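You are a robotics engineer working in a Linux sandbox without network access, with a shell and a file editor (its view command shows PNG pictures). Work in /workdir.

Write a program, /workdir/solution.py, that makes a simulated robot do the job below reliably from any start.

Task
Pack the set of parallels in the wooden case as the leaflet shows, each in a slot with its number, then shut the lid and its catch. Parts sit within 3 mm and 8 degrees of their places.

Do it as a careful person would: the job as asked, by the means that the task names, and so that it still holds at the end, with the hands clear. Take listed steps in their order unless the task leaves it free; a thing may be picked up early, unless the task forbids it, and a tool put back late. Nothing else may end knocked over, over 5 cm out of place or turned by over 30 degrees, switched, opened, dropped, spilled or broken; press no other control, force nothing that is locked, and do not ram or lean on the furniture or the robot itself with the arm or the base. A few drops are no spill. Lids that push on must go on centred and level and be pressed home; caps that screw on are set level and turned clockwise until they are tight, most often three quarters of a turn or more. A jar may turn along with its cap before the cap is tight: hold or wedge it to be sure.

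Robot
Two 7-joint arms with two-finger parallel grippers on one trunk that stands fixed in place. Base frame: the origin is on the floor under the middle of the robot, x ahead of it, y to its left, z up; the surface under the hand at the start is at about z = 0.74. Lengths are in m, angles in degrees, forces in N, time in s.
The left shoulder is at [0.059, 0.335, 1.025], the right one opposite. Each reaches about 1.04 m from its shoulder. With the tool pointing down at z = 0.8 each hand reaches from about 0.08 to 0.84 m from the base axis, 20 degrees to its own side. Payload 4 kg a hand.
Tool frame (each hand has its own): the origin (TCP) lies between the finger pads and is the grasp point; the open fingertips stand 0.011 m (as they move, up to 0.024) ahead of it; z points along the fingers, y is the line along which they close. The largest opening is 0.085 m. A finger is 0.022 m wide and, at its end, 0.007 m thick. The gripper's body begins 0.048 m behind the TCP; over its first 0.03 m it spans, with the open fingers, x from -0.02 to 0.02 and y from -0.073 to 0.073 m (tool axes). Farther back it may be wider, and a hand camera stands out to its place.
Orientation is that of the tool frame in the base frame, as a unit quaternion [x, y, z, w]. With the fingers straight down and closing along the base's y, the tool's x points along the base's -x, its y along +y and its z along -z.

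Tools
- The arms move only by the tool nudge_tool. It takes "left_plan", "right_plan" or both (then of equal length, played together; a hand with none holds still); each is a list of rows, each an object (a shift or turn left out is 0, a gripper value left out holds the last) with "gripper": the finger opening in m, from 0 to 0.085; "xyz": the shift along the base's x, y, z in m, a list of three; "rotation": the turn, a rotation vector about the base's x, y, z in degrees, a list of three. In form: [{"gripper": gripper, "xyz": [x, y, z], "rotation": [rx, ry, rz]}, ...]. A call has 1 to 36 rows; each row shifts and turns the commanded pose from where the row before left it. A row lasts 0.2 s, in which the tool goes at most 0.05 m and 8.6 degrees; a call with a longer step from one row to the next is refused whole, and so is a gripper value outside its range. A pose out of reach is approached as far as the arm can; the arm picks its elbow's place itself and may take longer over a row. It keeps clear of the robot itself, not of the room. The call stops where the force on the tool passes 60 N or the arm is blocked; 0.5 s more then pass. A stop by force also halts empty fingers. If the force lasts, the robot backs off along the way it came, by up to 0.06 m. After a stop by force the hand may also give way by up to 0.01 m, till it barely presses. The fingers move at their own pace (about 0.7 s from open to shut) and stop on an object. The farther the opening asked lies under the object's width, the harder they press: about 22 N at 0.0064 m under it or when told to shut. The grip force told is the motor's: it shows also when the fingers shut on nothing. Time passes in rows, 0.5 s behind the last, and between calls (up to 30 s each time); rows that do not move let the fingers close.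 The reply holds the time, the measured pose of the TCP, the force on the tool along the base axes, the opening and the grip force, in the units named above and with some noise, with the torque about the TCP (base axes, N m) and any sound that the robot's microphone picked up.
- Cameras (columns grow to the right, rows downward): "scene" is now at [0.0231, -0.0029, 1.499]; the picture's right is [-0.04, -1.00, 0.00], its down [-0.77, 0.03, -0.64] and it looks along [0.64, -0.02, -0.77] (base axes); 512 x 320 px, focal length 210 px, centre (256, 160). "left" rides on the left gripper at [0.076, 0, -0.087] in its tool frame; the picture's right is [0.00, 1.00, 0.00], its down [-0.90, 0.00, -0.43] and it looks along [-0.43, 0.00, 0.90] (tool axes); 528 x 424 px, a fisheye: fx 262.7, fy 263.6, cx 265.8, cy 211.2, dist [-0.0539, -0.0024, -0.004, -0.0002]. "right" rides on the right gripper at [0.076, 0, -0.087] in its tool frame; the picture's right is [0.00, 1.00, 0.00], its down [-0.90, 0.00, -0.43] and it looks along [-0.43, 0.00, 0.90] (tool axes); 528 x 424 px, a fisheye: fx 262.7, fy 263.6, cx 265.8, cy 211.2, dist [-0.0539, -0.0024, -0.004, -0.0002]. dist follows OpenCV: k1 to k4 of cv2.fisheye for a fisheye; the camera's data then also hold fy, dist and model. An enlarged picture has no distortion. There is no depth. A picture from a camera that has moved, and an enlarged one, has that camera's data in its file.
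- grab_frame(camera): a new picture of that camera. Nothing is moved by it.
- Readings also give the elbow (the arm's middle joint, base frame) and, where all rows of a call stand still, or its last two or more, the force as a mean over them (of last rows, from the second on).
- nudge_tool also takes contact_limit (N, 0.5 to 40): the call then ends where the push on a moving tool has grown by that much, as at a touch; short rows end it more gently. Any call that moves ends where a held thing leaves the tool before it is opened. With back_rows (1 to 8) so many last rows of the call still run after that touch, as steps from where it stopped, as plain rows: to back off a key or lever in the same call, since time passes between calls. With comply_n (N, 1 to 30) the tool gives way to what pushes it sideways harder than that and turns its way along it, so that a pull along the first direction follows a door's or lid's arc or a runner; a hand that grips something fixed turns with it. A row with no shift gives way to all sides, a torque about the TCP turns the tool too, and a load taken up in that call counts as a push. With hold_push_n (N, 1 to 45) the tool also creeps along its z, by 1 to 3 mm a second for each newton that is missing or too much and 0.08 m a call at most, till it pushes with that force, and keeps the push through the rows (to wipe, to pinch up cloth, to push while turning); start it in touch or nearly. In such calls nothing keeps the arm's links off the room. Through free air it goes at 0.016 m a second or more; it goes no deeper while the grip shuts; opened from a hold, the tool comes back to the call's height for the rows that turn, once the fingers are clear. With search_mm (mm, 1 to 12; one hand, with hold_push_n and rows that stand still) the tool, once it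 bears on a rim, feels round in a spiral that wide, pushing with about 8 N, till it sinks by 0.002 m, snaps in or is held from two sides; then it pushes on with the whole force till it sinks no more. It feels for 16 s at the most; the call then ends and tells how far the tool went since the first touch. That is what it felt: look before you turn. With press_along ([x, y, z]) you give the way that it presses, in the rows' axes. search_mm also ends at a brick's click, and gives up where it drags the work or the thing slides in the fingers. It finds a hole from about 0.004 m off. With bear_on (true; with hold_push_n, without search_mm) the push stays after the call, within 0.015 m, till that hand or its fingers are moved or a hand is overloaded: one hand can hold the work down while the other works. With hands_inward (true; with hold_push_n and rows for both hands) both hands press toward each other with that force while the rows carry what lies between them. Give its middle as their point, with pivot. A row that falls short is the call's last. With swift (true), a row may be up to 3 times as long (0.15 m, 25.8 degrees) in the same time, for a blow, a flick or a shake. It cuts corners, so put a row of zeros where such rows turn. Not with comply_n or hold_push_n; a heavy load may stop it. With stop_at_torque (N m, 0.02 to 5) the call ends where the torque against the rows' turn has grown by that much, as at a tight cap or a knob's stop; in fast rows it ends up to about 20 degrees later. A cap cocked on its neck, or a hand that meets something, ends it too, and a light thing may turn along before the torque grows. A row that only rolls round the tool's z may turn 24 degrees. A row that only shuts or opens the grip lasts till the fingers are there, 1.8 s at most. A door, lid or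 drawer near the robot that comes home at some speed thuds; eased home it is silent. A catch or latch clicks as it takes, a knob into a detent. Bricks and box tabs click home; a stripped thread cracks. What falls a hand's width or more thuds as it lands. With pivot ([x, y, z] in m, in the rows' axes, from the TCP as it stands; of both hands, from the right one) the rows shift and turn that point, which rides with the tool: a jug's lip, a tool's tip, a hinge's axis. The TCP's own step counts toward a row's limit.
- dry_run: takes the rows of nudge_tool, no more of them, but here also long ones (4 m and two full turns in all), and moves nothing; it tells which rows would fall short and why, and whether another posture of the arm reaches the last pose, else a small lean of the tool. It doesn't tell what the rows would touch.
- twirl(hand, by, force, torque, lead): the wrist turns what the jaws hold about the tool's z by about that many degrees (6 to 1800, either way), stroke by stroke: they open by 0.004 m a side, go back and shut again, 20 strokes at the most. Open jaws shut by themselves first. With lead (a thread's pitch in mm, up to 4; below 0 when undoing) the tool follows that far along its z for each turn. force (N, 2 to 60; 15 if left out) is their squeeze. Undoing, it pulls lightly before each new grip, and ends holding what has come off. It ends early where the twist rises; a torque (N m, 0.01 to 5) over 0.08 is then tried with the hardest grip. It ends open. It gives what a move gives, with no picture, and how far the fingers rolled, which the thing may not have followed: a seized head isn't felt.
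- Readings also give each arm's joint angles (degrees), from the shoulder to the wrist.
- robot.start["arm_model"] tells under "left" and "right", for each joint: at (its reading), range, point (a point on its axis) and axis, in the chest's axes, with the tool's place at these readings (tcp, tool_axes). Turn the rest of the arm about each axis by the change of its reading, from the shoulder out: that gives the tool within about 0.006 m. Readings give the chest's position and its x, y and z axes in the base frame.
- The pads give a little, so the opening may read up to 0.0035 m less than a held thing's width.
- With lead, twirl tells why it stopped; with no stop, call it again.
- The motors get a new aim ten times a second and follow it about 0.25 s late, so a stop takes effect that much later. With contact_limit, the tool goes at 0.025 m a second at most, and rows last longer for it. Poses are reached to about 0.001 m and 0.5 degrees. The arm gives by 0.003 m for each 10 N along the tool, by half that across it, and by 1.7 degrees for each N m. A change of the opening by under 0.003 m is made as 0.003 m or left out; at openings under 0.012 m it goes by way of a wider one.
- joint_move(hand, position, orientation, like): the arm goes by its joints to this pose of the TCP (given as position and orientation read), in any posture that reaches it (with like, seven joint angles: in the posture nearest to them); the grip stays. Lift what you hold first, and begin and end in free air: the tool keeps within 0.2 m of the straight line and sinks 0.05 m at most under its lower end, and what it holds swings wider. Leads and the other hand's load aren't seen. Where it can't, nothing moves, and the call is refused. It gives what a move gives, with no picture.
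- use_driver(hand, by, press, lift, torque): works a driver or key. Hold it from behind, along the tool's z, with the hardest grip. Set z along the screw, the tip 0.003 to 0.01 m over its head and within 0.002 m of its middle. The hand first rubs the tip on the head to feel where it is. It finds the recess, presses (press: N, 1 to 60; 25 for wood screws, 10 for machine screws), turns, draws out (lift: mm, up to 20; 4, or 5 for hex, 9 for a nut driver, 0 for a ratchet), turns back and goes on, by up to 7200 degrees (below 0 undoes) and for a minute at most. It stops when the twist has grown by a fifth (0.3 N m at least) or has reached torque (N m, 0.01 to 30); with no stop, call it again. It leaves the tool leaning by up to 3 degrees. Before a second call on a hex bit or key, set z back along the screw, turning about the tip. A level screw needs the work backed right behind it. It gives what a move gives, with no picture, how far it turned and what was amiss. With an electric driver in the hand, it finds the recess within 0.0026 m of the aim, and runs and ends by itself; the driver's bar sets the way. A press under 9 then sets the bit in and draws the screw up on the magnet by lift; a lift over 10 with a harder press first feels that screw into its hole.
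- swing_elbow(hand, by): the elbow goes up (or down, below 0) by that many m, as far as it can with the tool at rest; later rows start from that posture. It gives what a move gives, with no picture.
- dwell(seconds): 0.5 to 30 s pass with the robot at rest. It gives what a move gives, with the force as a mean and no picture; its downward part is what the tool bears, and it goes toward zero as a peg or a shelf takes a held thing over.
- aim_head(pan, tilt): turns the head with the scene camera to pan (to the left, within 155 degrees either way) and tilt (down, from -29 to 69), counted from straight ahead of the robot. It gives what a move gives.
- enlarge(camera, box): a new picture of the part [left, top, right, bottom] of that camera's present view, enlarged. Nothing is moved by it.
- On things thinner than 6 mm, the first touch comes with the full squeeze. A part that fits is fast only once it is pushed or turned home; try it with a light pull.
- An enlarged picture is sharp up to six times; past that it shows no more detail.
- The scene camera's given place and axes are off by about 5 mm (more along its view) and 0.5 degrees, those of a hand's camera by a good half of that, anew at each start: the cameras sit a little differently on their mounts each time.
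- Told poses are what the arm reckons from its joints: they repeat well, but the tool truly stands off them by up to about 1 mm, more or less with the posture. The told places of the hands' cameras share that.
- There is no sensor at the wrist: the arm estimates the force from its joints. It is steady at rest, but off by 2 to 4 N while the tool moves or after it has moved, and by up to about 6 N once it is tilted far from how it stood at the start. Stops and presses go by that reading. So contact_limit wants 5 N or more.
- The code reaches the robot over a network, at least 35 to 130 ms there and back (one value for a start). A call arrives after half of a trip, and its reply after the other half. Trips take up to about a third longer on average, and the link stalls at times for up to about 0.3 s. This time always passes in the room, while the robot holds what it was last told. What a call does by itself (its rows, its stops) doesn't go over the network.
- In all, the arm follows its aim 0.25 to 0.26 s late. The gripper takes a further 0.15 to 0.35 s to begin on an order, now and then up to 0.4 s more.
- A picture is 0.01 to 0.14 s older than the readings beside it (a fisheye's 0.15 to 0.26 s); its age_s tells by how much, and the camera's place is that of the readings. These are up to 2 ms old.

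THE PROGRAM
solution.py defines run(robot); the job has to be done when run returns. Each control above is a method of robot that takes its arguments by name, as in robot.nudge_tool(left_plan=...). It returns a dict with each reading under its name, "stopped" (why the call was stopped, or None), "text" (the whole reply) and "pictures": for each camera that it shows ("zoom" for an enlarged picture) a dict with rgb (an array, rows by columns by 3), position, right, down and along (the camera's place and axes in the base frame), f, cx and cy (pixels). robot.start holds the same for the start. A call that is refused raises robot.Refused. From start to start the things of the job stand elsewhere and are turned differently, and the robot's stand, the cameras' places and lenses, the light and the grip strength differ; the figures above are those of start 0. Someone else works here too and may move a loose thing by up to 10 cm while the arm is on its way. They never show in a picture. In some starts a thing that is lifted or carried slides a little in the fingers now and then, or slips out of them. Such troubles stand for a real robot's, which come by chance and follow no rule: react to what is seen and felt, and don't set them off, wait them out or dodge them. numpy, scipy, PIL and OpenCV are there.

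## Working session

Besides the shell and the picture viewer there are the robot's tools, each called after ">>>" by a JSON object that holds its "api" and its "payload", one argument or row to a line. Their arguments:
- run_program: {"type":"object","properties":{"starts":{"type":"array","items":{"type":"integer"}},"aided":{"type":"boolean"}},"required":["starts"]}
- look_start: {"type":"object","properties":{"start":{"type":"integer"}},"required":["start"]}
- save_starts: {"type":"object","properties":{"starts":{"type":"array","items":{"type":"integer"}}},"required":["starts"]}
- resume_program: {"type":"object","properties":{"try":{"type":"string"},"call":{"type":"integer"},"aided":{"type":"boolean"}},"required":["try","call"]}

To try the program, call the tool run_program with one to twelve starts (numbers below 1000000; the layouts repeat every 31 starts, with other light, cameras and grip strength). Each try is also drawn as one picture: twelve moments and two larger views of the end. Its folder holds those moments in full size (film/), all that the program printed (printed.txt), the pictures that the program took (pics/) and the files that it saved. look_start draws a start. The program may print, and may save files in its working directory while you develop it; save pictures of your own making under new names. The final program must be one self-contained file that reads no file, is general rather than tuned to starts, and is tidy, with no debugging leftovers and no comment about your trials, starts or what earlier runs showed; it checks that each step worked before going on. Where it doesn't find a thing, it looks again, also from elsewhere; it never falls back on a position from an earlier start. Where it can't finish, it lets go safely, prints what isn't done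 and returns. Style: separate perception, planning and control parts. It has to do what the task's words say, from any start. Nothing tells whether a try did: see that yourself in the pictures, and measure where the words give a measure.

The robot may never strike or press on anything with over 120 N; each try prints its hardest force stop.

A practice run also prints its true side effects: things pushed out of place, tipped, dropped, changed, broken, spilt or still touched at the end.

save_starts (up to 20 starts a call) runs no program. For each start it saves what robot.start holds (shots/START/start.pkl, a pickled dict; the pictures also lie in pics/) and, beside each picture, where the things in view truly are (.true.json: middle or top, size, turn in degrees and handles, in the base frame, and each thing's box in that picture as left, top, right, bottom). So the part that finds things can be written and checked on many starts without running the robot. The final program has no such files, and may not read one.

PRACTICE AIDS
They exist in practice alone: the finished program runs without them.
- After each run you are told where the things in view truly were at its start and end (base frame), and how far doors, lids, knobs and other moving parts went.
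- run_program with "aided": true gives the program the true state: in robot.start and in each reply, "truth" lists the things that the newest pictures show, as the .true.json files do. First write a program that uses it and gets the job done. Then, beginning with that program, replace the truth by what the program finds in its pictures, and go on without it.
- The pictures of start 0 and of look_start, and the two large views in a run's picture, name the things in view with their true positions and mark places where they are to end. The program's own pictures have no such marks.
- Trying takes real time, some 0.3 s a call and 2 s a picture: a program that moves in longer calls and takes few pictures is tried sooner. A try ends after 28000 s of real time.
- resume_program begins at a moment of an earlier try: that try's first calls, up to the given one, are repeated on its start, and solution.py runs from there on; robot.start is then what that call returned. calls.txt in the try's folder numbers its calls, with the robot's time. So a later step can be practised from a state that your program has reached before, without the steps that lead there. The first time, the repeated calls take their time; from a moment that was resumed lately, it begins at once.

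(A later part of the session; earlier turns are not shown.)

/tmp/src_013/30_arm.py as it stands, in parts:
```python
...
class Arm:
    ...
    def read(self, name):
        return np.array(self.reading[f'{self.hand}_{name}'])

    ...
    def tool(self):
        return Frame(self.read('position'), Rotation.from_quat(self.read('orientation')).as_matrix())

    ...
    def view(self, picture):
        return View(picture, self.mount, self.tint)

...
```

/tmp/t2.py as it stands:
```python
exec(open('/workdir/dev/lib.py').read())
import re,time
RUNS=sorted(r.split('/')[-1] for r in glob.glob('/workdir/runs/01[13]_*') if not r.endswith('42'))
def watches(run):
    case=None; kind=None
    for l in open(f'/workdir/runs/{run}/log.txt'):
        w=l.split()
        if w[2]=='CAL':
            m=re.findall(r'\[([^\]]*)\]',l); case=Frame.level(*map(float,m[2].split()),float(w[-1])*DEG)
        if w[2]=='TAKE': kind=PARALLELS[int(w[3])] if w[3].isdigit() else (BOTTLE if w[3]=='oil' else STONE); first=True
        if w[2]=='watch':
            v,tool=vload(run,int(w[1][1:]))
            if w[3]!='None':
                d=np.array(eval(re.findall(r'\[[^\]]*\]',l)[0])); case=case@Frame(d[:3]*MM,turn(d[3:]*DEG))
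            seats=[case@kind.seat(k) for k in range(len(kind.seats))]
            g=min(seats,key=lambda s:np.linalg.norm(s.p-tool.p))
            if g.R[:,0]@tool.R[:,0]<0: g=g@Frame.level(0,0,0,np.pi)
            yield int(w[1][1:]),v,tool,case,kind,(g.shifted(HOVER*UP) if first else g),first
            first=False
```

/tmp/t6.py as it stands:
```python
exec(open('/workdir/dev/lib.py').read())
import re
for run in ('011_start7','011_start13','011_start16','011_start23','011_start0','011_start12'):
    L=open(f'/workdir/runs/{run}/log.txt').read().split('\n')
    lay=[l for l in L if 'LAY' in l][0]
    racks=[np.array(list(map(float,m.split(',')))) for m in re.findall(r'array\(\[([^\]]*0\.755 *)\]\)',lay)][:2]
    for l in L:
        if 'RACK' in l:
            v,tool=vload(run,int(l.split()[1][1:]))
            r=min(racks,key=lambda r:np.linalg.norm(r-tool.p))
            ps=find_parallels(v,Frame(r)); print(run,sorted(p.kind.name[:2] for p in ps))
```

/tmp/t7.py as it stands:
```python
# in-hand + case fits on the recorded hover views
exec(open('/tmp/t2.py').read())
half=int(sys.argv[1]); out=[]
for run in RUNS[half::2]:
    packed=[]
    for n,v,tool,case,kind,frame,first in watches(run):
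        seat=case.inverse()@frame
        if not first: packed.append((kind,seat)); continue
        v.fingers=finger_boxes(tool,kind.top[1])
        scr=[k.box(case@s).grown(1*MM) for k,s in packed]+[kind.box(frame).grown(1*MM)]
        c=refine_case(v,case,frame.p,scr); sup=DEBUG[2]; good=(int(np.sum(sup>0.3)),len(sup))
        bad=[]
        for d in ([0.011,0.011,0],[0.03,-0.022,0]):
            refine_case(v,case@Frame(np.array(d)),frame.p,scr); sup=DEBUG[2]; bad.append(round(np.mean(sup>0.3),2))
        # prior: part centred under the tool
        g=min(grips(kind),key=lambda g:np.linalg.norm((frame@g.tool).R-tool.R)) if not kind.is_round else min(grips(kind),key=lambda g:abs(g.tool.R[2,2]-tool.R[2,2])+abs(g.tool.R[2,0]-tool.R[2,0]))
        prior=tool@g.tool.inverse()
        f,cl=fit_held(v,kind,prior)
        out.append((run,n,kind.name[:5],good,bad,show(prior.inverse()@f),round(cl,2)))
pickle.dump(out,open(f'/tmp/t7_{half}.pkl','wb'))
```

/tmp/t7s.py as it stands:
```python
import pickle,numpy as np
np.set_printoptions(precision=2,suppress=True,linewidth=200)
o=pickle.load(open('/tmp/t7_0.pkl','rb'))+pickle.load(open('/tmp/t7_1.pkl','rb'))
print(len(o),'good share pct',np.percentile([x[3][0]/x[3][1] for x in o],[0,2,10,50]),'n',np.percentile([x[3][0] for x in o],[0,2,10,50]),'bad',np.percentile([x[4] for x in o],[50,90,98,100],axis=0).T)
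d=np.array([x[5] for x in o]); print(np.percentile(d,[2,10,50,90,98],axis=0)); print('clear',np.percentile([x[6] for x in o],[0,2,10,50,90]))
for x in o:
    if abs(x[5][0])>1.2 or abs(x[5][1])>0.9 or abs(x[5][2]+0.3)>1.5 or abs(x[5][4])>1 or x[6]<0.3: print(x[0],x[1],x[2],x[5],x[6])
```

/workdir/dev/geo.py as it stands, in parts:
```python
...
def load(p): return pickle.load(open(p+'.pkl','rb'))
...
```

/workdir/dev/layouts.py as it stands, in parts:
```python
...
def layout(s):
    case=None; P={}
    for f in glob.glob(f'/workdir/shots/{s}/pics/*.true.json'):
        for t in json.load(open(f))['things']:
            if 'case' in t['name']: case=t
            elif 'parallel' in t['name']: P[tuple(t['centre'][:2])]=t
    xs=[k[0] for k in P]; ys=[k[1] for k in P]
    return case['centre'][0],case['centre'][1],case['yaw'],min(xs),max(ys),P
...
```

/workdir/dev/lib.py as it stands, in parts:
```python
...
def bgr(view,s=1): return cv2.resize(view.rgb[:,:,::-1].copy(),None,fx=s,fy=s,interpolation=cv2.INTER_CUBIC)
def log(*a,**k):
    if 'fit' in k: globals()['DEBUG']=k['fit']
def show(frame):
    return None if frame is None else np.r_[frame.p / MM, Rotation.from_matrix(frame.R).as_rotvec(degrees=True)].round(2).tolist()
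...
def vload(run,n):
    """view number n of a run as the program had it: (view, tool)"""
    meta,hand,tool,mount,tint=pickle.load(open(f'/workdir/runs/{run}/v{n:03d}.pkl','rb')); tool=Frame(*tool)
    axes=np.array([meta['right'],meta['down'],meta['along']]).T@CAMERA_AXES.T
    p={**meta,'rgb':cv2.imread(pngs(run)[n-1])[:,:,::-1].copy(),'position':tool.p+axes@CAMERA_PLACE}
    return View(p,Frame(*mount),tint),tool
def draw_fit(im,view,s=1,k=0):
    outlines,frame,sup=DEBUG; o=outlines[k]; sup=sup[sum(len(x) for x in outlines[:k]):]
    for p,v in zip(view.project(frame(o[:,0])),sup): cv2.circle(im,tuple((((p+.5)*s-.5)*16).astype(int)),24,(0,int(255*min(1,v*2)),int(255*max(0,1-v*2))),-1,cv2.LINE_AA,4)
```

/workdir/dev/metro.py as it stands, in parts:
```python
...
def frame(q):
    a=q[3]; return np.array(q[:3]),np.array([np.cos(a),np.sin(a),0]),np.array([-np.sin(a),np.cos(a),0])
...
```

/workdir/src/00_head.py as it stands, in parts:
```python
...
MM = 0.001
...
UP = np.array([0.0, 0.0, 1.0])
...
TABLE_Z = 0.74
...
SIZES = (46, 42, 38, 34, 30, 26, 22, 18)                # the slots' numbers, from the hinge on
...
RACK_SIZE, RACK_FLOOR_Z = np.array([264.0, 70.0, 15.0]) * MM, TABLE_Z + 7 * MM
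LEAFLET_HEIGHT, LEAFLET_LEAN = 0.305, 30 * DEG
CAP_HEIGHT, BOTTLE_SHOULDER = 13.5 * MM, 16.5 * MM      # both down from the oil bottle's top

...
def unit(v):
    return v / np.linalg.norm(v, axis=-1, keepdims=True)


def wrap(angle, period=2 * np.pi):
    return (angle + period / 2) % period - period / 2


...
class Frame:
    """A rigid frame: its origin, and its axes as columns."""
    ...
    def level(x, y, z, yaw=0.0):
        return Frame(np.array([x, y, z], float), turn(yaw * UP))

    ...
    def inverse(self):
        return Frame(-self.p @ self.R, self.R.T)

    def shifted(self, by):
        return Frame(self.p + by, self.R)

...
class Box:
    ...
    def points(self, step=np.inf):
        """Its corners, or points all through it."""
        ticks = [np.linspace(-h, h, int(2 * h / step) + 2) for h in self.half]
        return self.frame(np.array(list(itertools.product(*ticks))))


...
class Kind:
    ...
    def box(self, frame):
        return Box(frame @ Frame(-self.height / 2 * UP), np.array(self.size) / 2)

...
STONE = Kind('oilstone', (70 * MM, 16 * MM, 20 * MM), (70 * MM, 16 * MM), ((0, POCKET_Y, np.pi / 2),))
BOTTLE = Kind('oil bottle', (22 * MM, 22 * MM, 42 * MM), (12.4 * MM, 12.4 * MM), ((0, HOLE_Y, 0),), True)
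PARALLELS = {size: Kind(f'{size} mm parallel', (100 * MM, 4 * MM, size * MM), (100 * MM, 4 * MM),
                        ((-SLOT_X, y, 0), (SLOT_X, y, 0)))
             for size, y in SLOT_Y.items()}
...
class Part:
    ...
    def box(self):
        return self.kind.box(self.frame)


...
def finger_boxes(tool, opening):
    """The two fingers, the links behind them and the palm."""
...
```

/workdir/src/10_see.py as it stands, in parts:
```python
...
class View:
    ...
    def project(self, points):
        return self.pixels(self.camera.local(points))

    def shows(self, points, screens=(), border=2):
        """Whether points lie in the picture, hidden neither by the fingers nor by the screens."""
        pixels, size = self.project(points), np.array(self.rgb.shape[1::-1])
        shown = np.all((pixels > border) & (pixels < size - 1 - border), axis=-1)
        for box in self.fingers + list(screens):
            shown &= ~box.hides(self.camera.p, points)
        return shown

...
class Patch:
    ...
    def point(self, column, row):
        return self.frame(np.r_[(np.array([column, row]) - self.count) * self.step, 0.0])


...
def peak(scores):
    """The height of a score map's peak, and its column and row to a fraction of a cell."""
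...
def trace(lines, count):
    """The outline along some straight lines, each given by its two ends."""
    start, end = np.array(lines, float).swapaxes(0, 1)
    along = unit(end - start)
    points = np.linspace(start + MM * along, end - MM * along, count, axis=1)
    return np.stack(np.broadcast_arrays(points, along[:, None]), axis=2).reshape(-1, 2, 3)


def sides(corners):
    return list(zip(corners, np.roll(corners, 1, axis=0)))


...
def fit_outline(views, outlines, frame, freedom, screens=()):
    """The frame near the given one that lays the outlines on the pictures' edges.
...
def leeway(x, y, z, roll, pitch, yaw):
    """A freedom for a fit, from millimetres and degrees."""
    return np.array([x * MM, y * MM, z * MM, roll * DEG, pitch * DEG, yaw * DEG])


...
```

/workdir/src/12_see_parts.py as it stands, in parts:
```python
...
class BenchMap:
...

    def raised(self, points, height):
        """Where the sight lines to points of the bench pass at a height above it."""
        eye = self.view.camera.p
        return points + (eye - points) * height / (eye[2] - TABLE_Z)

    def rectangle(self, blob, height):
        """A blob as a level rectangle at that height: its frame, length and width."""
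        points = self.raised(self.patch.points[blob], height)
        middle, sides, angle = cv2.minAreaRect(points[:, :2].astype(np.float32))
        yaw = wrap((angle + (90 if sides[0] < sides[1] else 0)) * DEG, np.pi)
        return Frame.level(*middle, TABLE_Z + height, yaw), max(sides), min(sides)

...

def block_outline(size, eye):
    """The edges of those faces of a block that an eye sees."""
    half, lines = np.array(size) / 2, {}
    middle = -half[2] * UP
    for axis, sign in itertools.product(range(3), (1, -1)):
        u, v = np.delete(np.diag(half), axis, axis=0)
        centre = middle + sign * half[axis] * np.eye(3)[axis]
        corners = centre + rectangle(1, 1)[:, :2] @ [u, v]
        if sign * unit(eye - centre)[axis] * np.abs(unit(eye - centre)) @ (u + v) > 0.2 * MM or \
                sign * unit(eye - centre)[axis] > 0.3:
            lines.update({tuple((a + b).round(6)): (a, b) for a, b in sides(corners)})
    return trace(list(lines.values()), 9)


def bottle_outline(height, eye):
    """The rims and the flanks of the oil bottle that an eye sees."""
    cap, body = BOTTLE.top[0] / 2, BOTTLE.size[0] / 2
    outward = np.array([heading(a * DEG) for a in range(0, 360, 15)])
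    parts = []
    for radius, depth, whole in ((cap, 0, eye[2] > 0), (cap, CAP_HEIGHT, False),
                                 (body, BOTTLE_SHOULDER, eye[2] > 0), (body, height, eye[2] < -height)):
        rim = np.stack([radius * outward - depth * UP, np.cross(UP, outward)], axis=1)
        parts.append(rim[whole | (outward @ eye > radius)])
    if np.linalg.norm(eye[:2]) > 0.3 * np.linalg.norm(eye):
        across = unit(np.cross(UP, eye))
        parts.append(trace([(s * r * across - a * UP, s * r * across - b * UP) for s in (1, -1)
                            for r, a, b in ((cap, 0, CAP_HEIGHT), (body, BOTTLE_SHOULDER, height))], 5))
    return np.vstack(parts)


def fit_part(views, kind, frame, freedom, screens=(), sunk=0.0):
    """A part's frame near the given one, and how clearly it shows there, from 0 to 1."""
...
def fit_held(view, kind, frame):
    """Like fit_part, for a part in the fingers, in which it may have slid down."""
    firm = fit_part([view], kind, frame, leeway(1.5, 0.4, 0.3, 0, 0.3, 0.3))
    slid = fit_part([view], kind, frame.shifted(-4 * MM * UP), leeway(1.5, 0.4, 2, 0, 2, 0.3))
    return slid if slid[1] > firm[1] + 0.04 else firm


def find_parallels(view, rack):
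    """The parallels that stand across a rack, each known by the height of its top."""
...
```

View /workdir/pics/a.png

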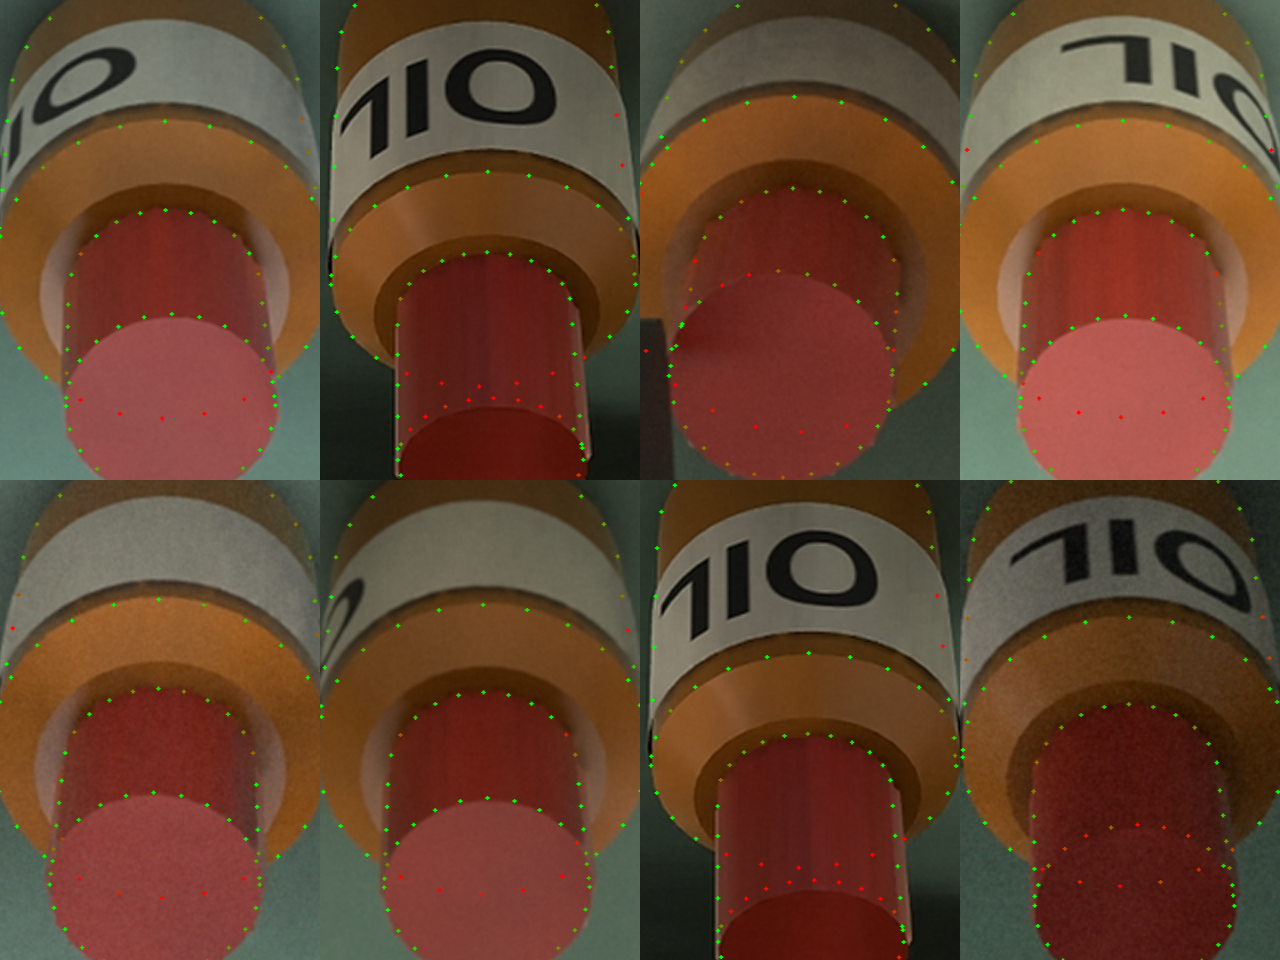

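```bash
cd /workdir; python3 - <<'E'
p='src/00_head.py'; s=open(p).read()
s=s.replace("13.5 * MM, 16.5 * MM      #","14 * MM, 17 * MM          #").replace("(22 * MM, 22 * MM, 42 * MM)","(22 * MM, 22 * MM, 42.5 * MM)")
open(p,'w').write(s)
p='src/12_see_parts.py'; s=open(p).read()
s=s.replace('''    firm = fit_part([view], kind, frame, leeway(1.5, 0.4, 0.3, 0, 0.3, 0.3))
    slid = fit_part([view], kind, frame.shifted(-4 * MM * UP), leeway(1.5, 0.4, 2, 0, 2, 0.3))
''','''    pitch = 1.2 if kind.is_round else 0.15
    firm = fit_part([view], kind, frame, leeway(0.8, 0.4, 0.3, 0, pitch, 0.2))
    slid = fit_part([view], kind, frame.shifted(-5 * MM * UP), leeway(0.8, 0.4, 1.4, 0, pitch, 0.2))
''')
s=s.replace('''        if sign * unit(eye - centre)[axis] * np.abs(unit(eye - centre)) @ (u + v) > 0.2 * MM or \\
                sign * unit(eye - centre)[axis] > 0.3:
''','''        sight = unit(eye - centre)
        narrowest = min(np.linalg.norm(np.cross(sight, side)) for side in (u, v))
        if sign * sight[axis] > 0 and narrowest > 0.8 * MM and sign * sight[axis] * min(map(np.linalg.norm, (u, v))) > 0:
''')
open(p,'w').write(s)
E
python3 - <<'E'
p='/workdir/src/12_see_parts.py'; s=open(p).read()
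i=s.index('def block_outline'); j=s.index('def bottle_outline')
s=s[:i]+'''def block_outline(size, eye):
    """The edges of those faces of a block that an eye sees, unless as mere slivers."""
    half, lines = np.array(size) / 2, {}
    for axis, sign in itertools.product(range(3), (1, -1)):
        spans = np.delete(np.diag(half), axis, axis=0)
        centre = sign * half[axis] * np.eye(3)[axis] - half[2] * UP
        sight = unit(eye - centre)
        u, v = spans - np.outer(spans @ sight, sight)
        breadth = 2 * np.linalg.norm(np.cross(u, v)) / max(np.linalg.norm(u), np.linalg.norm(v))
        if sign * sight[axis] > 0 and breadth > 1.5 * MM:
            corners = centre + rectangle(1, 1)[:, :2] @ spans
            lines.update({tuple((a + b).round(6)): (a, b) for a, b in sides(corners)})
    return trace(list(lines.values()), 9)


'''+s[j:]
open(p,'w').write(s)
E
export OMP_NUM_THREADS=1; time (python3 /tmp/t7.py 0 & python3 /tmp/t7.py 1; wait); python3 /tmp/t7s.py | head -60
```

```text
250 good share pct [0.82 0.88 0.93 0.99] n [29.  34.  46.9 66. ] bad [[0.41 0.62 1.   1.  ]
 [0.38 0.57 0.76 0.92]]
[[-0.85 -0.42 -4.68  0.   -0.41 -0.41]
 [-0.43 -0.21 -0.9   0.   -0.06 -0.09]
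 [ 0.03  0.08 -0.28  0.   -0.02 -0.  ]
 [ 0.86  0.27  0.02  0.    0.01  0.07]
 [ 1.49  0.39  0.15  0.    0.04  0.14]]
clear [0.06 0.43 0.54 0.66 0.71]
011_start13 16 oilst [0.03, -0.21, -2.55, -0.0, 0.0, 0.0] 0.52
011_start23 20 46 mm [-0.19, 0.14, -2.36, -0.0, 0.01, 0.01] 0.66
013_start12 12 oil b [-2.39, 0.13, 0.18, -0.0, -0.58, 0.0] 0.43
013_start12 23 46 mm [0.54, 0.03, -5.87, -0.0, -0.02, -0.05] 0.72
013_start12 55 30 mm [1.47, 0.11, -0.26, 0.0, -0.02, -0.0] 0.76
013_start12 59 26 mm [-0.08, -0.0, -4.68, 0.0, 0.02, -0.07] 0.75
013_start36 24 42 mm [1.79, 0.25, -4.84, -0.0, 0.02, 0.01] 0.65
013_start36 28 42 mm [-0.68, 0.12, -2.13, -0.0, 0.01, 0.03] 0.68
013_start36 47 30 mm [-0.34, 0.07, -2.09, -0.0, 0.0, 0.04] 0.64
013_start36 51 30 mm [1.34, -0.47, -0.09, -0.0, -0.01, -0.0] 0.43
013_start36 55 26 mm [1.49, 0.16, 0.24, -0.0, 0.04, -0.06] 0.68
013_start36 67 22 mm [0.12, 0.25, -3.51, -0.0, 0.01, -0.03] 0.71
013_start36 75 18 mm [1.33, -0.01, 0.01, -0.0, 0.0, 0.01] 0.67
013_start40 40 38 mm [1.23, 0.23, -0.12, -0.0, -0.01, -0.0] 0.64
013_start40 52 30 mm [1.54, 0.01, -0.18, 0.0, -0.02, 0.02] 0.67
013_start43 12 oil b [-2.02, 0.11, 0.1, -0.0, -0.27, -0.01] 0.42
013_start46 16 oilst [0.54, -1.2, -0.05, 0.0, 0.0, -0.02] 0.18
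013_start46 20 46 mm [0.29, -0.01, -2.33, 0.0, 0.01, 0.08] 0.59
013_start46 24 46 mm [1.49, 0.09, 0.4, 0.0, 0.01, 0.06] 0.56
013_start46 48 34 mm [1.65, 0.03, -0.79, -0.0, -0.45, 0.07] 0.7
013_start46 80 18 mm [1.44, -0.08, -0.09, -0.0, -0.02, 0.07] 0.76
013_start51 40 34 mm [-0.96, 0.11, -5.18, 0.0, 0.01, 0.02] 0.7
013_start51 64 22 mm [1.66, 0.07, 0.31, 0.0, 0.04, -0.01] 0.77
013_start34 16 oilst [0.03, 1.2, -0.01, -0.0, -0.0, 0.07] 0.06
013_start41 36 38 mm [1.51, -0.22, -0.9, 0.0, -0.06, 0.08] 0.65
013_start45 16 oilst [-0.85, 0.21, -2.87, 0.0, 0.01, 0.05] 0.54
013_start45 52 30 mm [1.23, 0.22, -2.98, 0.0, 0.02, 0.03] 0.69
013_start45 72 22 mm [1.41, -0.53, -6.28, -0.0, -0.01, -0.03] 0.58
013_start45 76 18 mm [1.37, -0.02, -0.05, 0.0, -0.01, -0.03] 0.64
013_start45 80 18 mm [0.02, -0.1, -8.36, 0.0, -0.0, -0.6] 0.59
013_start49 71 22 mm [1.17, -0.13, -4.66, 0.0, 0.0, 0.19] 0.7
real	1m10.298s
user	2m9.341s
sys	0m2.290s
```

```bash
cd /workdir; cat > /tmp/t10.py <<'E'
exec(open('/tmp/t2.py').read())
sys.path.insert(0,'/workdir/dev'); from layouts import layout
half=int(sys.argv[1]); out=[]; rng=np.random.default_rng(0)
for run in RUNS[half::2]:
    cx,cy,yaw,x0,yl,_=layout(int(run.split('start')[1])%31)
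    spots=np.array([[x0+0.032*k,y] for k in range(8) for y in (yl,yl-0.54)])
    for l in open(f'/workdir/runs/{run}/log.txt'):
        w=l.split()
        if w[2]=='TAKE' and w[3].isdigit():
            kind=PARALLELS[int(w[3])]; v,tool=vload(run,int(w[1][1:])); v.fingers=finger_boxes(tool,0.017)
            s=spots[np.argmin(np.linalg.norm(spots-tool.p[:2],axis=1))]
            true=Frame.level(*s,RACK_FLOOR_Z+kind.height,np.sign(tool.R[1,0])*np.pi/2)
            prior=true@Frame.level(rng.normal()*1.5*MM,rng.normal()*1*MM,0,0)
            f,cl=fit_part([v],kind,prior,leeway(2,1.5,0.3,0,0.1,0.7))
            out.append((run,int(w[1][1:]),w[6],w[3],show(Frame.level(*true.p,np.pi/2).inverse()@Frame.level(*f.p,wrap(f.yaw-np.pi/2,np.pi)+np.pi/2)),cl,np.sign(tool.R[1,0])))
pickle.dump(out,open(f'/tmp/t10_{half}.pkl','wb'))
E
export OMP_NUM_THREADS=1; time (python3 /tmp/t10.py 0 & python3 /tmp/t10.py 1; wait)
python3 - <<'E'
import pickle,numpy as np,itertools
np.set_printoptions(precision=2,suppress=True,linewidth=200)
o=pickle.load(open('/tmp/t10_0.pkl','rb'))+pickle.load(open('/tmp/t10_1.pkl','rb'))
print('clear',np.percentile([x[5] for x in o],[0,2,10,50,90]))
for key,g in itertools.groupby(sorted(o,key=lambda x:(x[0],x[2],x[6])),key=lambda x:(x[0],x[2],x[6])):
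    g=list(g); d=np.array([x[4] for x in g]); m=np.median(d,axis=0); dev=np.abs(d-m).max(axis=0)
    if dev[:2].max()>0.7 or np.abs(m[:2]).max()>1.3: print(key,len(g),m[[0,1,2,5]],dev[[0,1,2,5]],[x[1] for x in g if np.abs(np.array(x[4])-m)[:2].max()>0.7])
E
python3 /tmp/t6.py
```

```text
clear [0.45 0.5  0.57 0.66 0.75]
('011_start13', 'left', np.float64(-1.0)) 7 [ 0.17 -0.32 -0.22 -0.18] [2.2  0.24 0.68 0.11] [42]
('011_start7', 'left', np.float64(-1.0)) 5 [ 0.12 -0.05 -0.12 -0.07] [2.87 1.21 0.53 0.09] [22, 42]
('011_start7', 'right', np.float64(1.0)) 7 [-0.23  0.16 -0.9  -0.16] [0.46 0.79 0.34 0.08] [62]
('013_start34', 'left', np.float64(-1.0)) 4 [-0.21 -0.22 -0.9   0.03] [0.25 0.73 0.08 0.04] [42]
('013_start36', 'left', np.float64(1.0)) 8 [ 0.22  0.44 -0.75  0.07] [1.79 0.28 0.74 0.11] [57]
('013_start36', 'right', np.float64(1.0)) 6 [-0.51  0.8  -0.43 -0.06] [1.8  0.21 0.41 0.09] [38]
('013_start40', 'right', np.float64(1.0)) 3 [-0.35  0.27 -0.28 -0.08] [1.96 0.11 0.32 0.05] [34]
('013_start43', 'left', np.float64(-1.0)) 8 [-0.71  0.27 -0.28 -0.52] [1.68 0.35 0.31 0.29] [38]
('013_start46', 'left', np.float64(1.0)) 8 [ 0.23  0.03 -0.65  0.09] [2.94 0.39 0.67 0.18] [18]
('013_start51', 'left', np.float64(-1.0)) 8 [ 0.61 -0.91 -0.9  -0.25] [1.11 0.55 0.8  0.06] [58]
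011_start7 ['18', '22', '26', '30', '34', '38', '42', '46']
011_start7 ['18', '22', '26', '30', '34', '38', '42', '46']
011_start13 ['18', '22', '26', '30', '34', '38', '42', '46']
011_start13 ['18', '18', '22', '26', '30', '34', '38', '46']
011_start16 ['18', '22', '26', '30', '34', '38', '42', '46']
011_start16 ['18', '22', '22', '26', '30', '34', '38', '46']
011_start23 ['18', '22', '26', '30', '34', '38', '42', '46']
011_start23 ['18', '18', '18', '22', '26', '30', '30', '42']
011_start0 ['18', '18', '26', '30', '34', '38', '42', '46']
011_start0 ['18', '22', '26', '30', '34', '38', '42', '46']
011_start12 ['18', '22', '26', '30', '34', '38', '42', '46']
011_start12 ['18', '22', '22', '26', '30', '34', '38', '46']
real	0m16.027s
user	0m25.953s
sys	0m3.046s
```

```bash
cd /workdir; ls shots | tr '\n' ' '; ls shots/3/pics; ls /tmp/*.py; sed -n 1,12p runs/013_start36/log.txt | cut -c1-400
```

```text
0 1 10 11 12 13 14 15 16 17 18 19 2 20 21 22 23 24 25 26 27 28 29 3 30 31 32 33 4 5 6 62 7 8 9 000_left.json
000_left.png
000_left.true.json
000_right.json
000_right.png
000_right.true.json
000_scene.json
000_scene.png
000_scene.true.json
/tmp/a.py
/tmp/t.py
/tmp/t1.py
/tmp/t10.py
/tmp/t2.py
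/tmp/t3.py
/tmp/t4.py
/tmp/t5.py
/tmp/t6.py
/tmp/t7.py
/tmp/t7s.py
/tmp/t8.py
/tmp/t9.py
  16.3 v003 LAY [ 0.4525 -0.36  ] [1.0405 0.5805] [array([0.6469, 0.3423, 0.755 ]), array([ 0.6498, -0.1922,  0.755 ])] [(array([0.8245, 0.222 , 0.74  ]), array([0.853, 0.579, 0.74 ])), (array([0.8305, 0.33  , 0.74  ]), array([0.859, 0.516, 0.74 ])), (array([0.823 , 0.2325, 0.74  ]), array([0.853, 0.579, 0.74 ]))] [('oil bottle', array([0.4994, 0.2966, 0.782 ]))]
  30.0 v005 CAL left [-2.5924 -2.454  -1.7503] [-0.051  -0.1016 -0.0282] [0.6915 0.0838 0.768 ] 178.54077754795497
  46.6 v007 CAL right [0.6281 0.0141 3.8734] [-0.1009  0.1504  0.0284] [0.6911 0.0831 0.768 ] 178.42693227869256
  55.5 v008 RACK [('34', [0.6634, 0.3449, 0.781]), ('30', [0.7273, 0.3451, 0.777]), ('38', [0.5996, 0.3447, 0.785]), ('26', [0.5357, 0.3446, 0.773]), ('46', [0.6955, 0.345, 0.793]), ('42', [0.7594, 0.3451, 0.789]), ('22', [0.6316, 0.3448, 0.769]), ('18', [0.5676, 0.3446, 0.765])]
  62.7 v009 RACK [('38', [0.6951, -0.1955, 0.785]), ('26', [0.6631, -0.1955, 0.773]), ('30', [0.5673, -0.1953, 0.777]), ('34', [0.7589, -0.1957, 0.781]), ('46', [0.7271, -0.1956, 0.793]), ('42', [0.6312, -0.1954, 0.789]), ('18', [0.5992, -0.1954, 0.765]), ('22', [0.5353, -0.1953, 0.769])]
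  69.4 v010 TAKE oil bottle left [2.3, 0.5, 0.2, -0.0, -0.3, 3.5] cost 0.24
  73.3 v010  grip 0.0128 [-1.   0.2  1.5] [0.1, -0.2, 0.6, 0.0, -0.0, -0.3]
  78.8 v011  door 0.0128
  81.3 v012  watch [-0.4, -0.3, -0.5, 0.0, 0.0, 0.1] [0.6, 0.3, 1.2, 0.0, -0.2, 0.0] 0.65
  82.9 v012   stage 0 True [0.2, -0.5, -0.8, 0.1, 0.4, 0.3] [-0.6 -0.9  1.1]
  84.0 v012   stage 1 True [0.2, 0.8, 0.2, 0.1, -0.1, -0.2] [ 0.  -0.2 -1.3]
  85.2 v012   stage 2 True [-0.0, -0.8, 0.1, 0.0, -0.1, 0.3] [-0.7 -0.9  0.9]
```

```bash
cd /workdir; sed -n '/^def find_parallels/,$p;/^def locate/,/^def find_par/p' /tmp/src_013/12_see_parts.py | head -90; cat > /tmp/t11.py <<'E'
exec(open('/tmp/t2.py').read())
sys.path.insert(0,'/workdir/dev'); from layouts import layout
ims=[]
for a in sys.argv[1:]:
    run,n=a.replace('_','_start').split(':')
    cx,cy,yaw,x0,yl,_=layout(int(run.split('start')[1])%31)
    spots=np.array([[x0+0.032*k,y] for k in range(8) for y in (yl,yl-0.54)])
    for l in open(f'/workdir/runs/{run}/log.txt'):
        w=l.split()
        if w[2]=='TAKE' and int(w[1][1:])==int(n):
            kind=PARALLELS[int(w[3])]; v,tool=vload(run,int(w[1][1:])); v.fingers=finger_boxes(tool,0.017)
            s=spots[np.argmin(np.linalg.norm(spots-tool.p[:2],axis=1))]
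            true=Frame.level(*s,RACK_FLOOR_Z+kind.height,np.sign(tool.R[1,0])*np.pi/2)
            f0,cl0=fit_part([v],kind,true,leeway(0.2,0.3,0.3,0,0.1,0.2))
            f,cl=fit_part([v],kind,true,leeway(2,1.5,0.3,0,0.1,0.7)); print(a,show(true.inverse()@f),cl,cl0)
            im=bgr(v,2); draw_fit(im,v,2); c=(v.project(kind.box(f).frame.p)*2).astype(int); x=np.clip(c[0]-100,0,1056-200); ims.append(im[:,x:x+200])
cv2.imwrite('pics/a.png',np.hstack(ims))
E
python3 /tmp/t11.py 011_13:42 011_7:22 011_7:42 013_36:57 013_40:34 013_46:18
```

```text
def locate(view, kind, guess, half, turns=(0.0,)):
    """The frame of a part that stands near a guess, or None."""
    found = [(*peak(scores), patch)
             for patch, scores in match_top(view, kind, guess, np.array([half, half]), turns)]
    score, place, patch = max(found, key=lambda f: f[0])
    frame, share = fit_part(view, kind, Frame(patch.point(*place), patch.frame.R), STANDING, 2 * MM)
    return frame if score > 0.45 and share > 0.4 else None


def find_parallels(view, rack):
def find_parallels(view, rack):
    """The parallels that stand across a rack, each known by the height of its top."""
    kind = PARALLELS[34]
    around = Frame.level(*rack.p[:2], RACK_FLOOR_Z + kind.height, rack.yaw + np.pi / 2)
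    half = np.array([12 * MM, RACK_SIZE[0] / 2 + 10 * MM])
    patch, scores = next(match_top(view, kind, around, half, [0.0]))
    freedom = STANDING * [1, 1, 60, 1, 1, 1]
    parts = []
    while scores.max() > 0.45:
        _, (column, row) = peak(scores)
        scores[max(int(row) - 20, 0):int(row) + 21] = 0
        frame, share = fit_part(view, kind, Frame(patch.point(column, row), around.R), freedom, 7 * MM)
        height = (frame.p[2] - RACK_FLOOR_Z) / MM
        size = min(SIZES, key=lambda size: abs(size - height))
        if share > 0.4 and abs(size - height) < 1.8:
            top = Frame.level(*frame.p[:2], RACK_FLOOR_Z + size * MM, frame.yaw)
            parts.append(Part(PARALLELS[size], top))
    return parts


011_13:42 [0.11, 0.33, -0.4, 0.0, -0.01, -0.26] 0.5287259409823949 0.5229228443841855
011_7:22 [-0.7, 1.26, -0.12, 0.0, -0.01, -0.07] 0.5867698396780081 0.5294156147095572
011_7:42 [-2.99, -0.04, -0.01, 0.0, 0.0, -0.14] 0.5044131353304925 0.49895149270255285
013_36:57 [0.25, 0.69, -0.58, 0.0, -0.02, 0.06] 0.7297761868271043 0.7349522576272238
013_40:34 [-2.29, 0.22, -0.01, 0.0, 0.0, -0.09] 0.531469266622508 0.5207297200548036
013_46:18 [0.33, 0.05, -0.9, 0.0, -0.02, 0.09] 0.6939099610660665 0.6919094538593749
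```

View /workdir/pics/a.png

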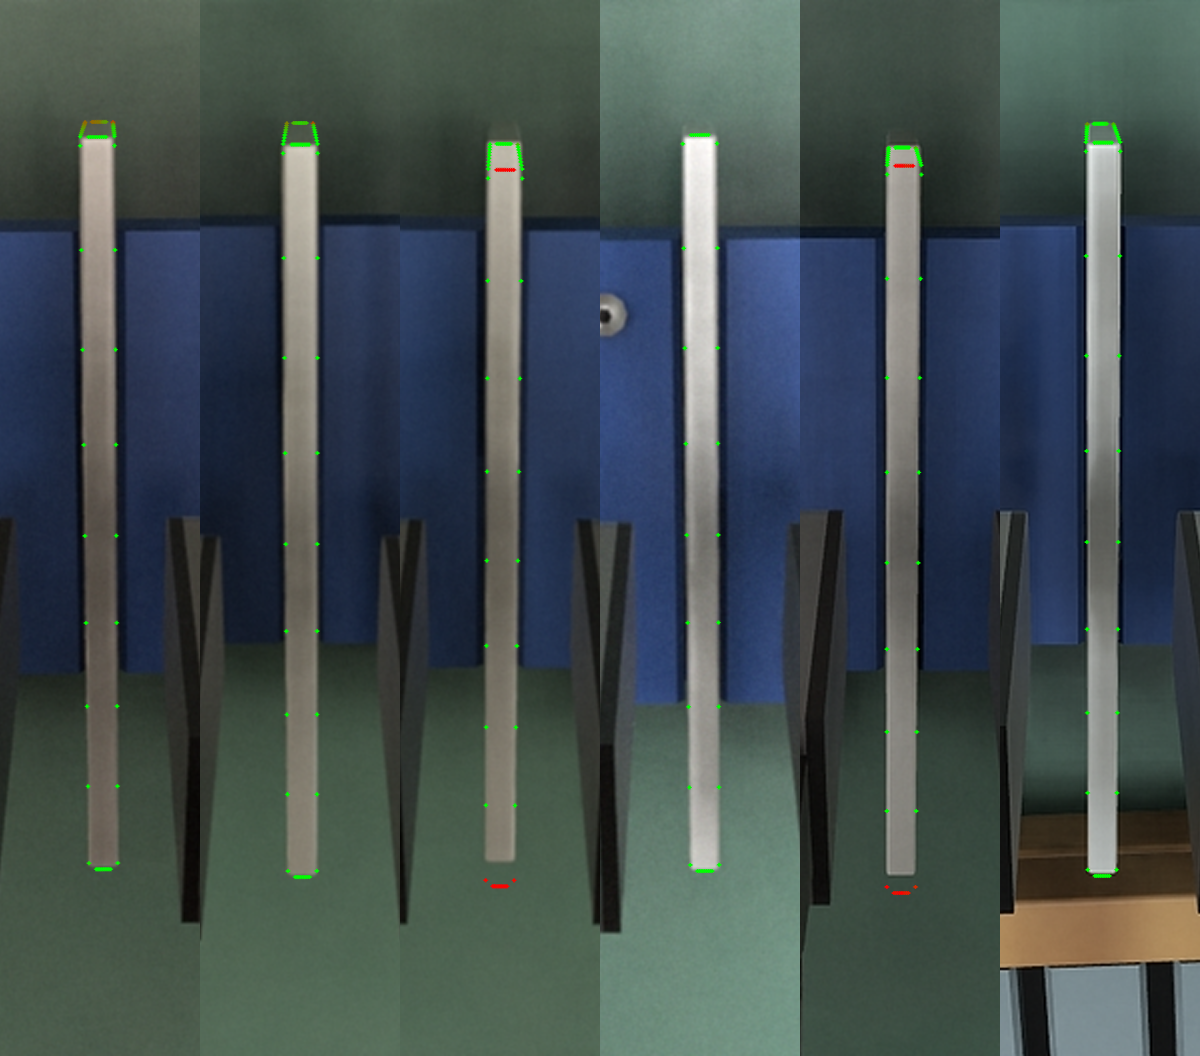

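```bash
cd /workdir; python3 - <<'E'
p='/workdir/src/12_see_parts.py'; s=open(p).read()
i=s.index('def block_outline'); j=s.index('def bottle_outline')
s=s[:i]+'''def block_outline(size, eye):
    """The edges of a block that an eye sees; the face that looks at it counts the most."""
    half, faces = np.array(size) / 2, []
    for axis, sign in itertools.product(range(3), (1, -1)):
        spans = np.delete(np.diag(half), axis, axis=0)
        centre = sign * half[axis] * np.eye(3)[axis] - half[2] * UP
        sight = unit(eye - centre)
        u, v = spans - np.outer(spans @ sight, sight)
        breadth = 2 * np.linalg.norm(np.cross(u, v)) / max(np.linalg.norm(u), np.linalg.norm(v))
        if sign * sight[axis] > 0 and breadth > 1.5 * MM:
            faces.append((sign * sight[axis], sides(centre + rectangle(1, 1)[:, :2] @ spans)))
    lines = {}
    for rank, (_, edges) in enumerate(sorted(faces, key=lambda face: -face[0])):
        for a, b in edges:
            lines.setdefault(tuple((a + b).round(6)), trace([(a, b)], 4 if rank else 12))
    return np.vstack(list(lines.values()))


'''+s[j:]
i=s.index('    parts = []\n    while scores.max()')
s=s[:i]+'''    outline, parts = trace(sides(rectangle(*np.array(kind.top) / 2)), 12), []
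    while scores.max() > 0.45:
        _, (column, row) = peak(scores)
        scores[max(int(row) - 20, 0):int(row) + 21] = 0
        middle, fits = places.point(column, row), []
        for size in SIZES[1::2]:
            top = view.at_height(middle, RACK_FLOOR_Z + (size + 2) * MM)
            fits.append(fit_outline([view], [outline], Frame(top, around.R), leeway(1.5, 1, 2, 0, 0, 0.7)))
        frame, support = max(fits, key=lambda fit: fit[1].mean())
        height = (frame.p[2] - RACK_FLOOR_Z) / MM
        size = min(SIZES, key=lambda size: abs(size - height))
        log(rackfit=(size, height, support.mean()))
        if support.mean() > 0.4 and abs(size - height) < 1.6:
            parts.append(Part(PARALLELS[size], Frame(view.at_height(frame.p, RACK_FLOOR_Z + size * MM), frame.R)))
    return parts


'''
s=s.replace('''    def raised(self, points, height):
        """Where the sight lines to points of the bench pass at a height above it."""
        eye = self.view.camera.p
        return points + (eye - points) * height / (eye[2] - TABLE_Z)

''','').replace("self.raised(self.patch.points[blob], height)","self.view.at_height(self.patch.points[blob], TABLE_Z + height)")
open(p,'w').write(s)
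p='/workdir/src/10_see.py'; s=open(p).read()
s=s.replace('''    def shows(self''','''    def at_height(self, points, z):
        """Where the sight lines to the points pass at a height."""
        sight = points - self.camera.p
        return self.camera.p + sight * (z - self.camera.p[2]) / sight[..., 2:]

    def shows(self''')
open(p,'w').write(s)
E
cat > /tmp/t6.py <<'E'
exec(open('/tmp/t2.py').read())
R=[]
def log(*a,**k):
    if 'rackfit' in k: R.append(k['rackfit'])
for run in RUNS[int(sys.argv[1])::2]:
    L=open(f'/workdir/runs/{run}/log.txt').read().split('\n')
    lay=[l for l in L if 'LAY' in l][0]
    racks=[np.array(list(map(float,m.split(',')))) for m in re.findall(r'array\(\[([^\]]*0\.755 *)\]\)',lay)][:2]
    for l in L:
        if 'RACK' in l:
            v,tool=vload(run,int(l.split()[1][1:])); R.clear(); t=time.time()
            r=min(racks,key=lambda r:np.linalg.norm(r-tool.p))
            ps=find_parallels(v,Frame(r)); R.sort(); print(run,sorted(int(p.kind.name[:2]) for p in ps)==sorted(SIZES),np.array([h-s for s,h,c in R]).round(1),round(min(c for _,_,c in R),2),round(time.time()-t,1))
E
export OMP_NUM_THREADS=1; (python3 /tmp/t6.py 0 >/tmp/o0 & python3 /tmp/t6.py 1 >/tmp/o1; wait); cat /tmp/o0 /tmp/o1
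cat > /tmp/t10s.py <<'E'
import pickle,numpy as np,itertools
np.set_printoptions(precision=2,suppress=True,linewidth=200)
o=pickle.load(open('/tmp/t10_0.pkl','rb'))+pickle.load(open('/tmp/t10_1.pkl','rb'))
print('clear',np.percentile([x[5] for x in o],[0,2,10,50,90]))
for key,g in itertools.groupby(sorted(o,key=lambda x:(x[0],x[2],x[6])),key=lambda x:(x[0],x[2],x[6])):
    g=list(g); d=np.array([x[4] for x in g]); m=np.median(d,axis=0); dev=np.abs(d-m).max(axis=0)
    if dev[:2].max()>0.7 or np.abs(m[:2]).max()>1.3: print(key,len(g),m[[0,1,2,5]],dev[[0,1,2,5]],[x[1] for x in g if np.abs(np.array(x[4])-m)[:2].max()>0.7])
E
(python3 /tmp/t10.py 0 & python3 /tmp/t10.py 1; wait); python3 /tmp/t10s.py
```

```text
011_start0 False [ 0.2  0.  -2.  -1.4 -1.8 -1.7 -0.5 -1.8] 0.68 2.5
011_start0 True [ 0.9 -1.4 -1.1 -1.2 -1.   0.6  0.5 -1.4] 0.68 2.3
011_start13 False [ 0.5 -1.5  1.   0.  -2.  -1.3  0.1 -1.5] 0.7 2.6
011_start13 False [ 0.6 -1.6  0.6 -1.6 -1.4  0.2 -1.5 -1.2] 0.71 2.6
011_start23 False [ 0.8  0.6  1.8 -1.5 -1.8 -1.5  0.4 -1. ] 0.67 2.4
011_start23 False [ 0.4 -1.5 -0.1 -1.7  1.6 -1.4 -0.3 -1.9] 0.7 2.3
013_start12 False [ 0.8 -1.7  0.3 -1.5  2.  -1.1 -0.  -1.9] 0.74 2.5
013_start12 True [ 1.  -1.3  0.4  0.5  0.2 -1.2 -1.5 -1.2] 0.7 2.3
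013_start36 True [ 0.9 -0.1  0.5  0.9  0.4 -1.4 -1.4 -0.5] 0.66 2.6
013_start36 False [ 0.8 -1.3 -1.7 -1.3  0.9 -1.2  0.1 -1.5] 0.69 2.5
013_start40 True [ 0.8  0.   0.7  1.1 -1.1 -1.1 -1.5 -1.3] 0.72 2.2
013_start40 False [ 0.8 -1.5 -1.5 -1.4  1.9 -1.2  0.2 -1.4] 0.74 2.5
013_start43 False [ 1.1 -0.4 -1.3 -0.7 -1.   0.6 -1.7 -0.9] 0.63 2.4
013_start43 True [ 0.6  0.7  0.4 -1.1 -0.9 -0.9 -1.  -1.1] 0.68 2.2
013_start46 False [ 0.6 -1.5  0.1 -1.4 -1.9 -1.3 -1.1 -1.5] 0.74 2.4
013_start46 False [ 0.7 -1.4 -1.9 -1.7 -1.9 -1.5 -0.9 -1.4] 0.75 2.4
013_start51 False [ 0.4 -1.6  0.7 -0.9 -1.7 -2.  -1.8 -1.6] 0.69 2.5
013_start51 False [ 0.6 -1.5  0.7 -1.7  0.4 -1.8 -0.2 -1.5] 0.7 2.3
011_start12 False [ 0.6 -1.4  1.7 -1.4 -1.8 -1.3  1.9 -1.7] 0.74 2.5
011_start12 True [ 1.1  1.2  0.7 -1.3  0.8 -0.9 -1.  -1.5] 0.7 2.4
011_start16 True [ 1.  -0.8  0.5  1.3 -0.6  0.8 -1.2 -1.2] 0.69 2.5
011_start16 False [ 0.4 -1.6  0.1 -1.4  0.8  0.2 -1.3 -1.4] 0.67 2.5
011_start7 False [ 0.9  1.6 -1.8  0.   1.4 -1.3 -0.7 -1.4] 0.73 2.3
011_start7 False [ 1.   0.4  1.6  0.4 -1.9 -1.3 -0.1 -1.4] 0.7 2.3
013_start34 False [ 1.3 -0.9 -0.8 -1.  -1.9  0.5 -0.6 -1.3] 0.72 2.4
013_start34 False [ 0.9 -1.6  0.8 -1.1 -0.1 -1.2  0.1 -1.7] 0.7 2.3
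013_start37 False [ 1.7 -0.8  1.1 -1.7 -1.1 -0.9  1.1 -1.1] 0.66 2.4
013_start37 False [ 0.7 -1.5  0.2  0.  -0.6 -1.4 -1.6 -2. ] 0.69 2.5
013_start41 True [ 1.4  0.7  1.2  1.  -0.5  0.3 -1.1 -1.2] 0.69 2.5
013_start41 True [ 1.3 -1.3 -1.4 -1.2  0.9 -1.  -1.1 -0.9] 0.7 2.5
013_start45 False [ 0.1 -1.9 -1.8 -1.9 -1.8 -1.3  1.9 -1.5] 0.72 2.4
013_start45 False [ 0.2 -1.7  2.  -1.4  0.9 -1.4 -1.5 -1.4] 0.72 2.2
013_start49 False [ 1.2  0.8 -1.   0.2  1.6 -1.  -1.2 -1.5] 0.72 2.5
013_start49 False [ 1.1 -1.4  0.8 -1.6 -0.2  0.   1.9 -1.8] 0.71 2.3
clear [0.57 0.61 0.64 0.69 0.76]
('011_start7', 'left', np.float64(-1.0)) 5 [ 0.   -0.07 -0.42 -0.06] [0.7  1.19 0.34 0.03] [22]
('011_start7', 'right', np.float64(1.0)) 7 [-0.23  0.17 -0.9  -0.17] [0.45 0.78 0.19 0.07] [62]
('013_start34', 'left', np.float64(-1.0)) 4 [-0.22 -0.21 -0.85  0.01] [0.25 0.76 0.31 0.04] [42]
('013_start51', 'left', np.float64(-1.0)) 8 [ 0.6  -0.91 -0.9  -0.24] [1.11 0.53 0.79 0.07] [58]
```

```bash
cd /workdir; python3 - <<'E'
p='/workdir/src/12_see_parts.py'; s=open(p).read()
i=s.index('        middle, fits = places.point')
s=s[:i]+'''        fits = []
        for kind in PARALLELS.values():
            top = Frame(view.at_height(places.point(column, row), RACK_FLOOR_Z + kind.height), around.R)
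            frame, support = fit_outline([view], [outline], top, leeway(2, 0.6, 0, 0, 0, 0.7))
            fits.append((support.mean(), Part(kind, frame)))
        log(rackfit=fits)
        clear, part = max(fits, key=lambda fit: fit[0])
        if clear > 0.45:
            parts.append(part)
    return parts


'''
open(p,'w').write(s)
E
sed -i 's/R.sort(); print.*/print(run,sorted(int(p.kind.name[:2]) for p in ps)==sorted(SIZES),np.array([np.diff(sorted(c for c,_ in f)[-2:])[0] for f in R]).round(2),round(min(max(c for c,_ in f) for f in R),2),round(time.time()-t,1))/' /tmp/t6.py
export OMP_NUM_THREADS=1; (python3 /tmp/t6.py 0 >/tmp/o0 & python3 /tmp/t6.py 1 >/tmp/o1; wait); cat /tmp/o0 /tmp/o1 | cut -c5-
```

```text
start0 True [0.05 0.05 0.05 0.04 0.04 0.04 0.04 0.09] 0.68 4.7
start0 True [0.05 0.06 0.06 0.05 0.07 0.08 0.05 0.05] 0.68 5.0
start13 True [0.06 0.04 0.05 0.06 0.07 0.02 0.04 0.08] 0.7 4.9
start13 True [0.07 0.05 0.04 0.06 0.06 0.05 0.07 0.04] 0.71 4.9
start23 True [0.06 0.06 0.06 0.07 0.04 0.07 0.05 0.07] 0.67 4.7
start23 True [0.04 0.04 0.03 0.04 0.04 0.03 0.04 0.09] 0.7 4.8
start12 True [0.05 0.05 0.04 0.07 0.05 0.05 0.04 0.11] 0.74 4.7
start12 True [0.05 0.06 0.05 0.04 0.05 0.06 0.06 0.06] 0.71 4.2
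start36 True [0.07 0.06 0.07 0.06 0.06 0.08 0.06 0.06] 0.66 5.0
start36 True [0.05 0.04 0.06 0.05 0.05 0.06 0.07 0.06] 0.7 4.8
start40 True [0.07 0.08 0.06 0.07 0.07 0.07 0.07 0.07] 0.72 4.2
start40 True [0.07 0.06 0.05 0.06 0.06 0.06 0.07 0.06] 0.75 4.7
start43 True [0.07 0.06 0.06 0.09 0.07 0.07 0.08 0.07] 0.63 4.6
start43 True [0.07 0.07 0.07 0.08 0.06 0.08 0.06 0.06] 0.68 4.7
start46 True [0.05 0.05 0.06 0.06 0.05 0.06 0.08 0.06] 0.74 4.6
start46 True [0.04 0.05 0.04 0.04 0.05 0.03 0.04 0.09] 0.74 4.6
start51 True [0.06 0.02 0.03 0.04 0.02 0.06 0.01 0.11] 0.69 4.6
start51 True [0.05 0.05 0.05 0.04 0.04 0.05 0.08 0.04] 0.7 4.7
start12 True [0.05 0.06 0.06 0.05 0.04 0.04 0.04 0.1 ] 0.73 4.6
start12 True [0.06 0.06 0.06 0.07 0.05 0.07 0.06 0.06] 0.71 4.9
start16 True [0.06 0.06 0.08 0.06 0.08 0.08 0.05 0.07] 0.68 4.7
start16 True [0.04 0.05 0.05 0.04 0.06 0.07 0.06 0.05] 0.67 4.7
start7 True [0.04 0.06 0.03 0.04 0.04 0.08 0.06 0.06] 0.74 4.7
start7 True [0.05 0.05 0.05 0.05 0.04 0.04 0.05 0.07] 0.71 4.7
start34 True [0.06 0.06 0.06 0.07 0.05 0.06 0.05 0.09] 0.72 4.8
start34 True [0.04 0.05 0.07 0.05 0.07 0.04 0.03 0.07] 0.7 4.1
start37 True [0.03 0.05 0.03 0.05 0.02 0.08 0.05 0.03] 0.66 4.4
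start37 True [0.04 0.04 0.06 0.05 0.05 0.06 0.05 0.08] 0.68 4.7
start41 True [0.06 0.08 0.08 0.06 0.06 0.06 0.06 0.05] 0.69 4.6
start41 True [0.05 0.05 0.06 0.07 0.05 0.06 0.05 0.06] 0.7 4.6
start45 True [0.04 0.05 0.05 0.04 0.04 0.05 0.05 0.1 ] 0.72 4.6
start45 True [0.05 0.06 0.04 0.04 0.06 0.05 0.09 0.04] 0.73 4.5
start49 True [0.06 0.04 0.05 0.04 0.04 0.05 0.06 0.04] 0.72 4.6
start49 True [0.05 0.05 0.04 0.04 0.04 0.05 0.04 0.08] 0.71 5.0
```

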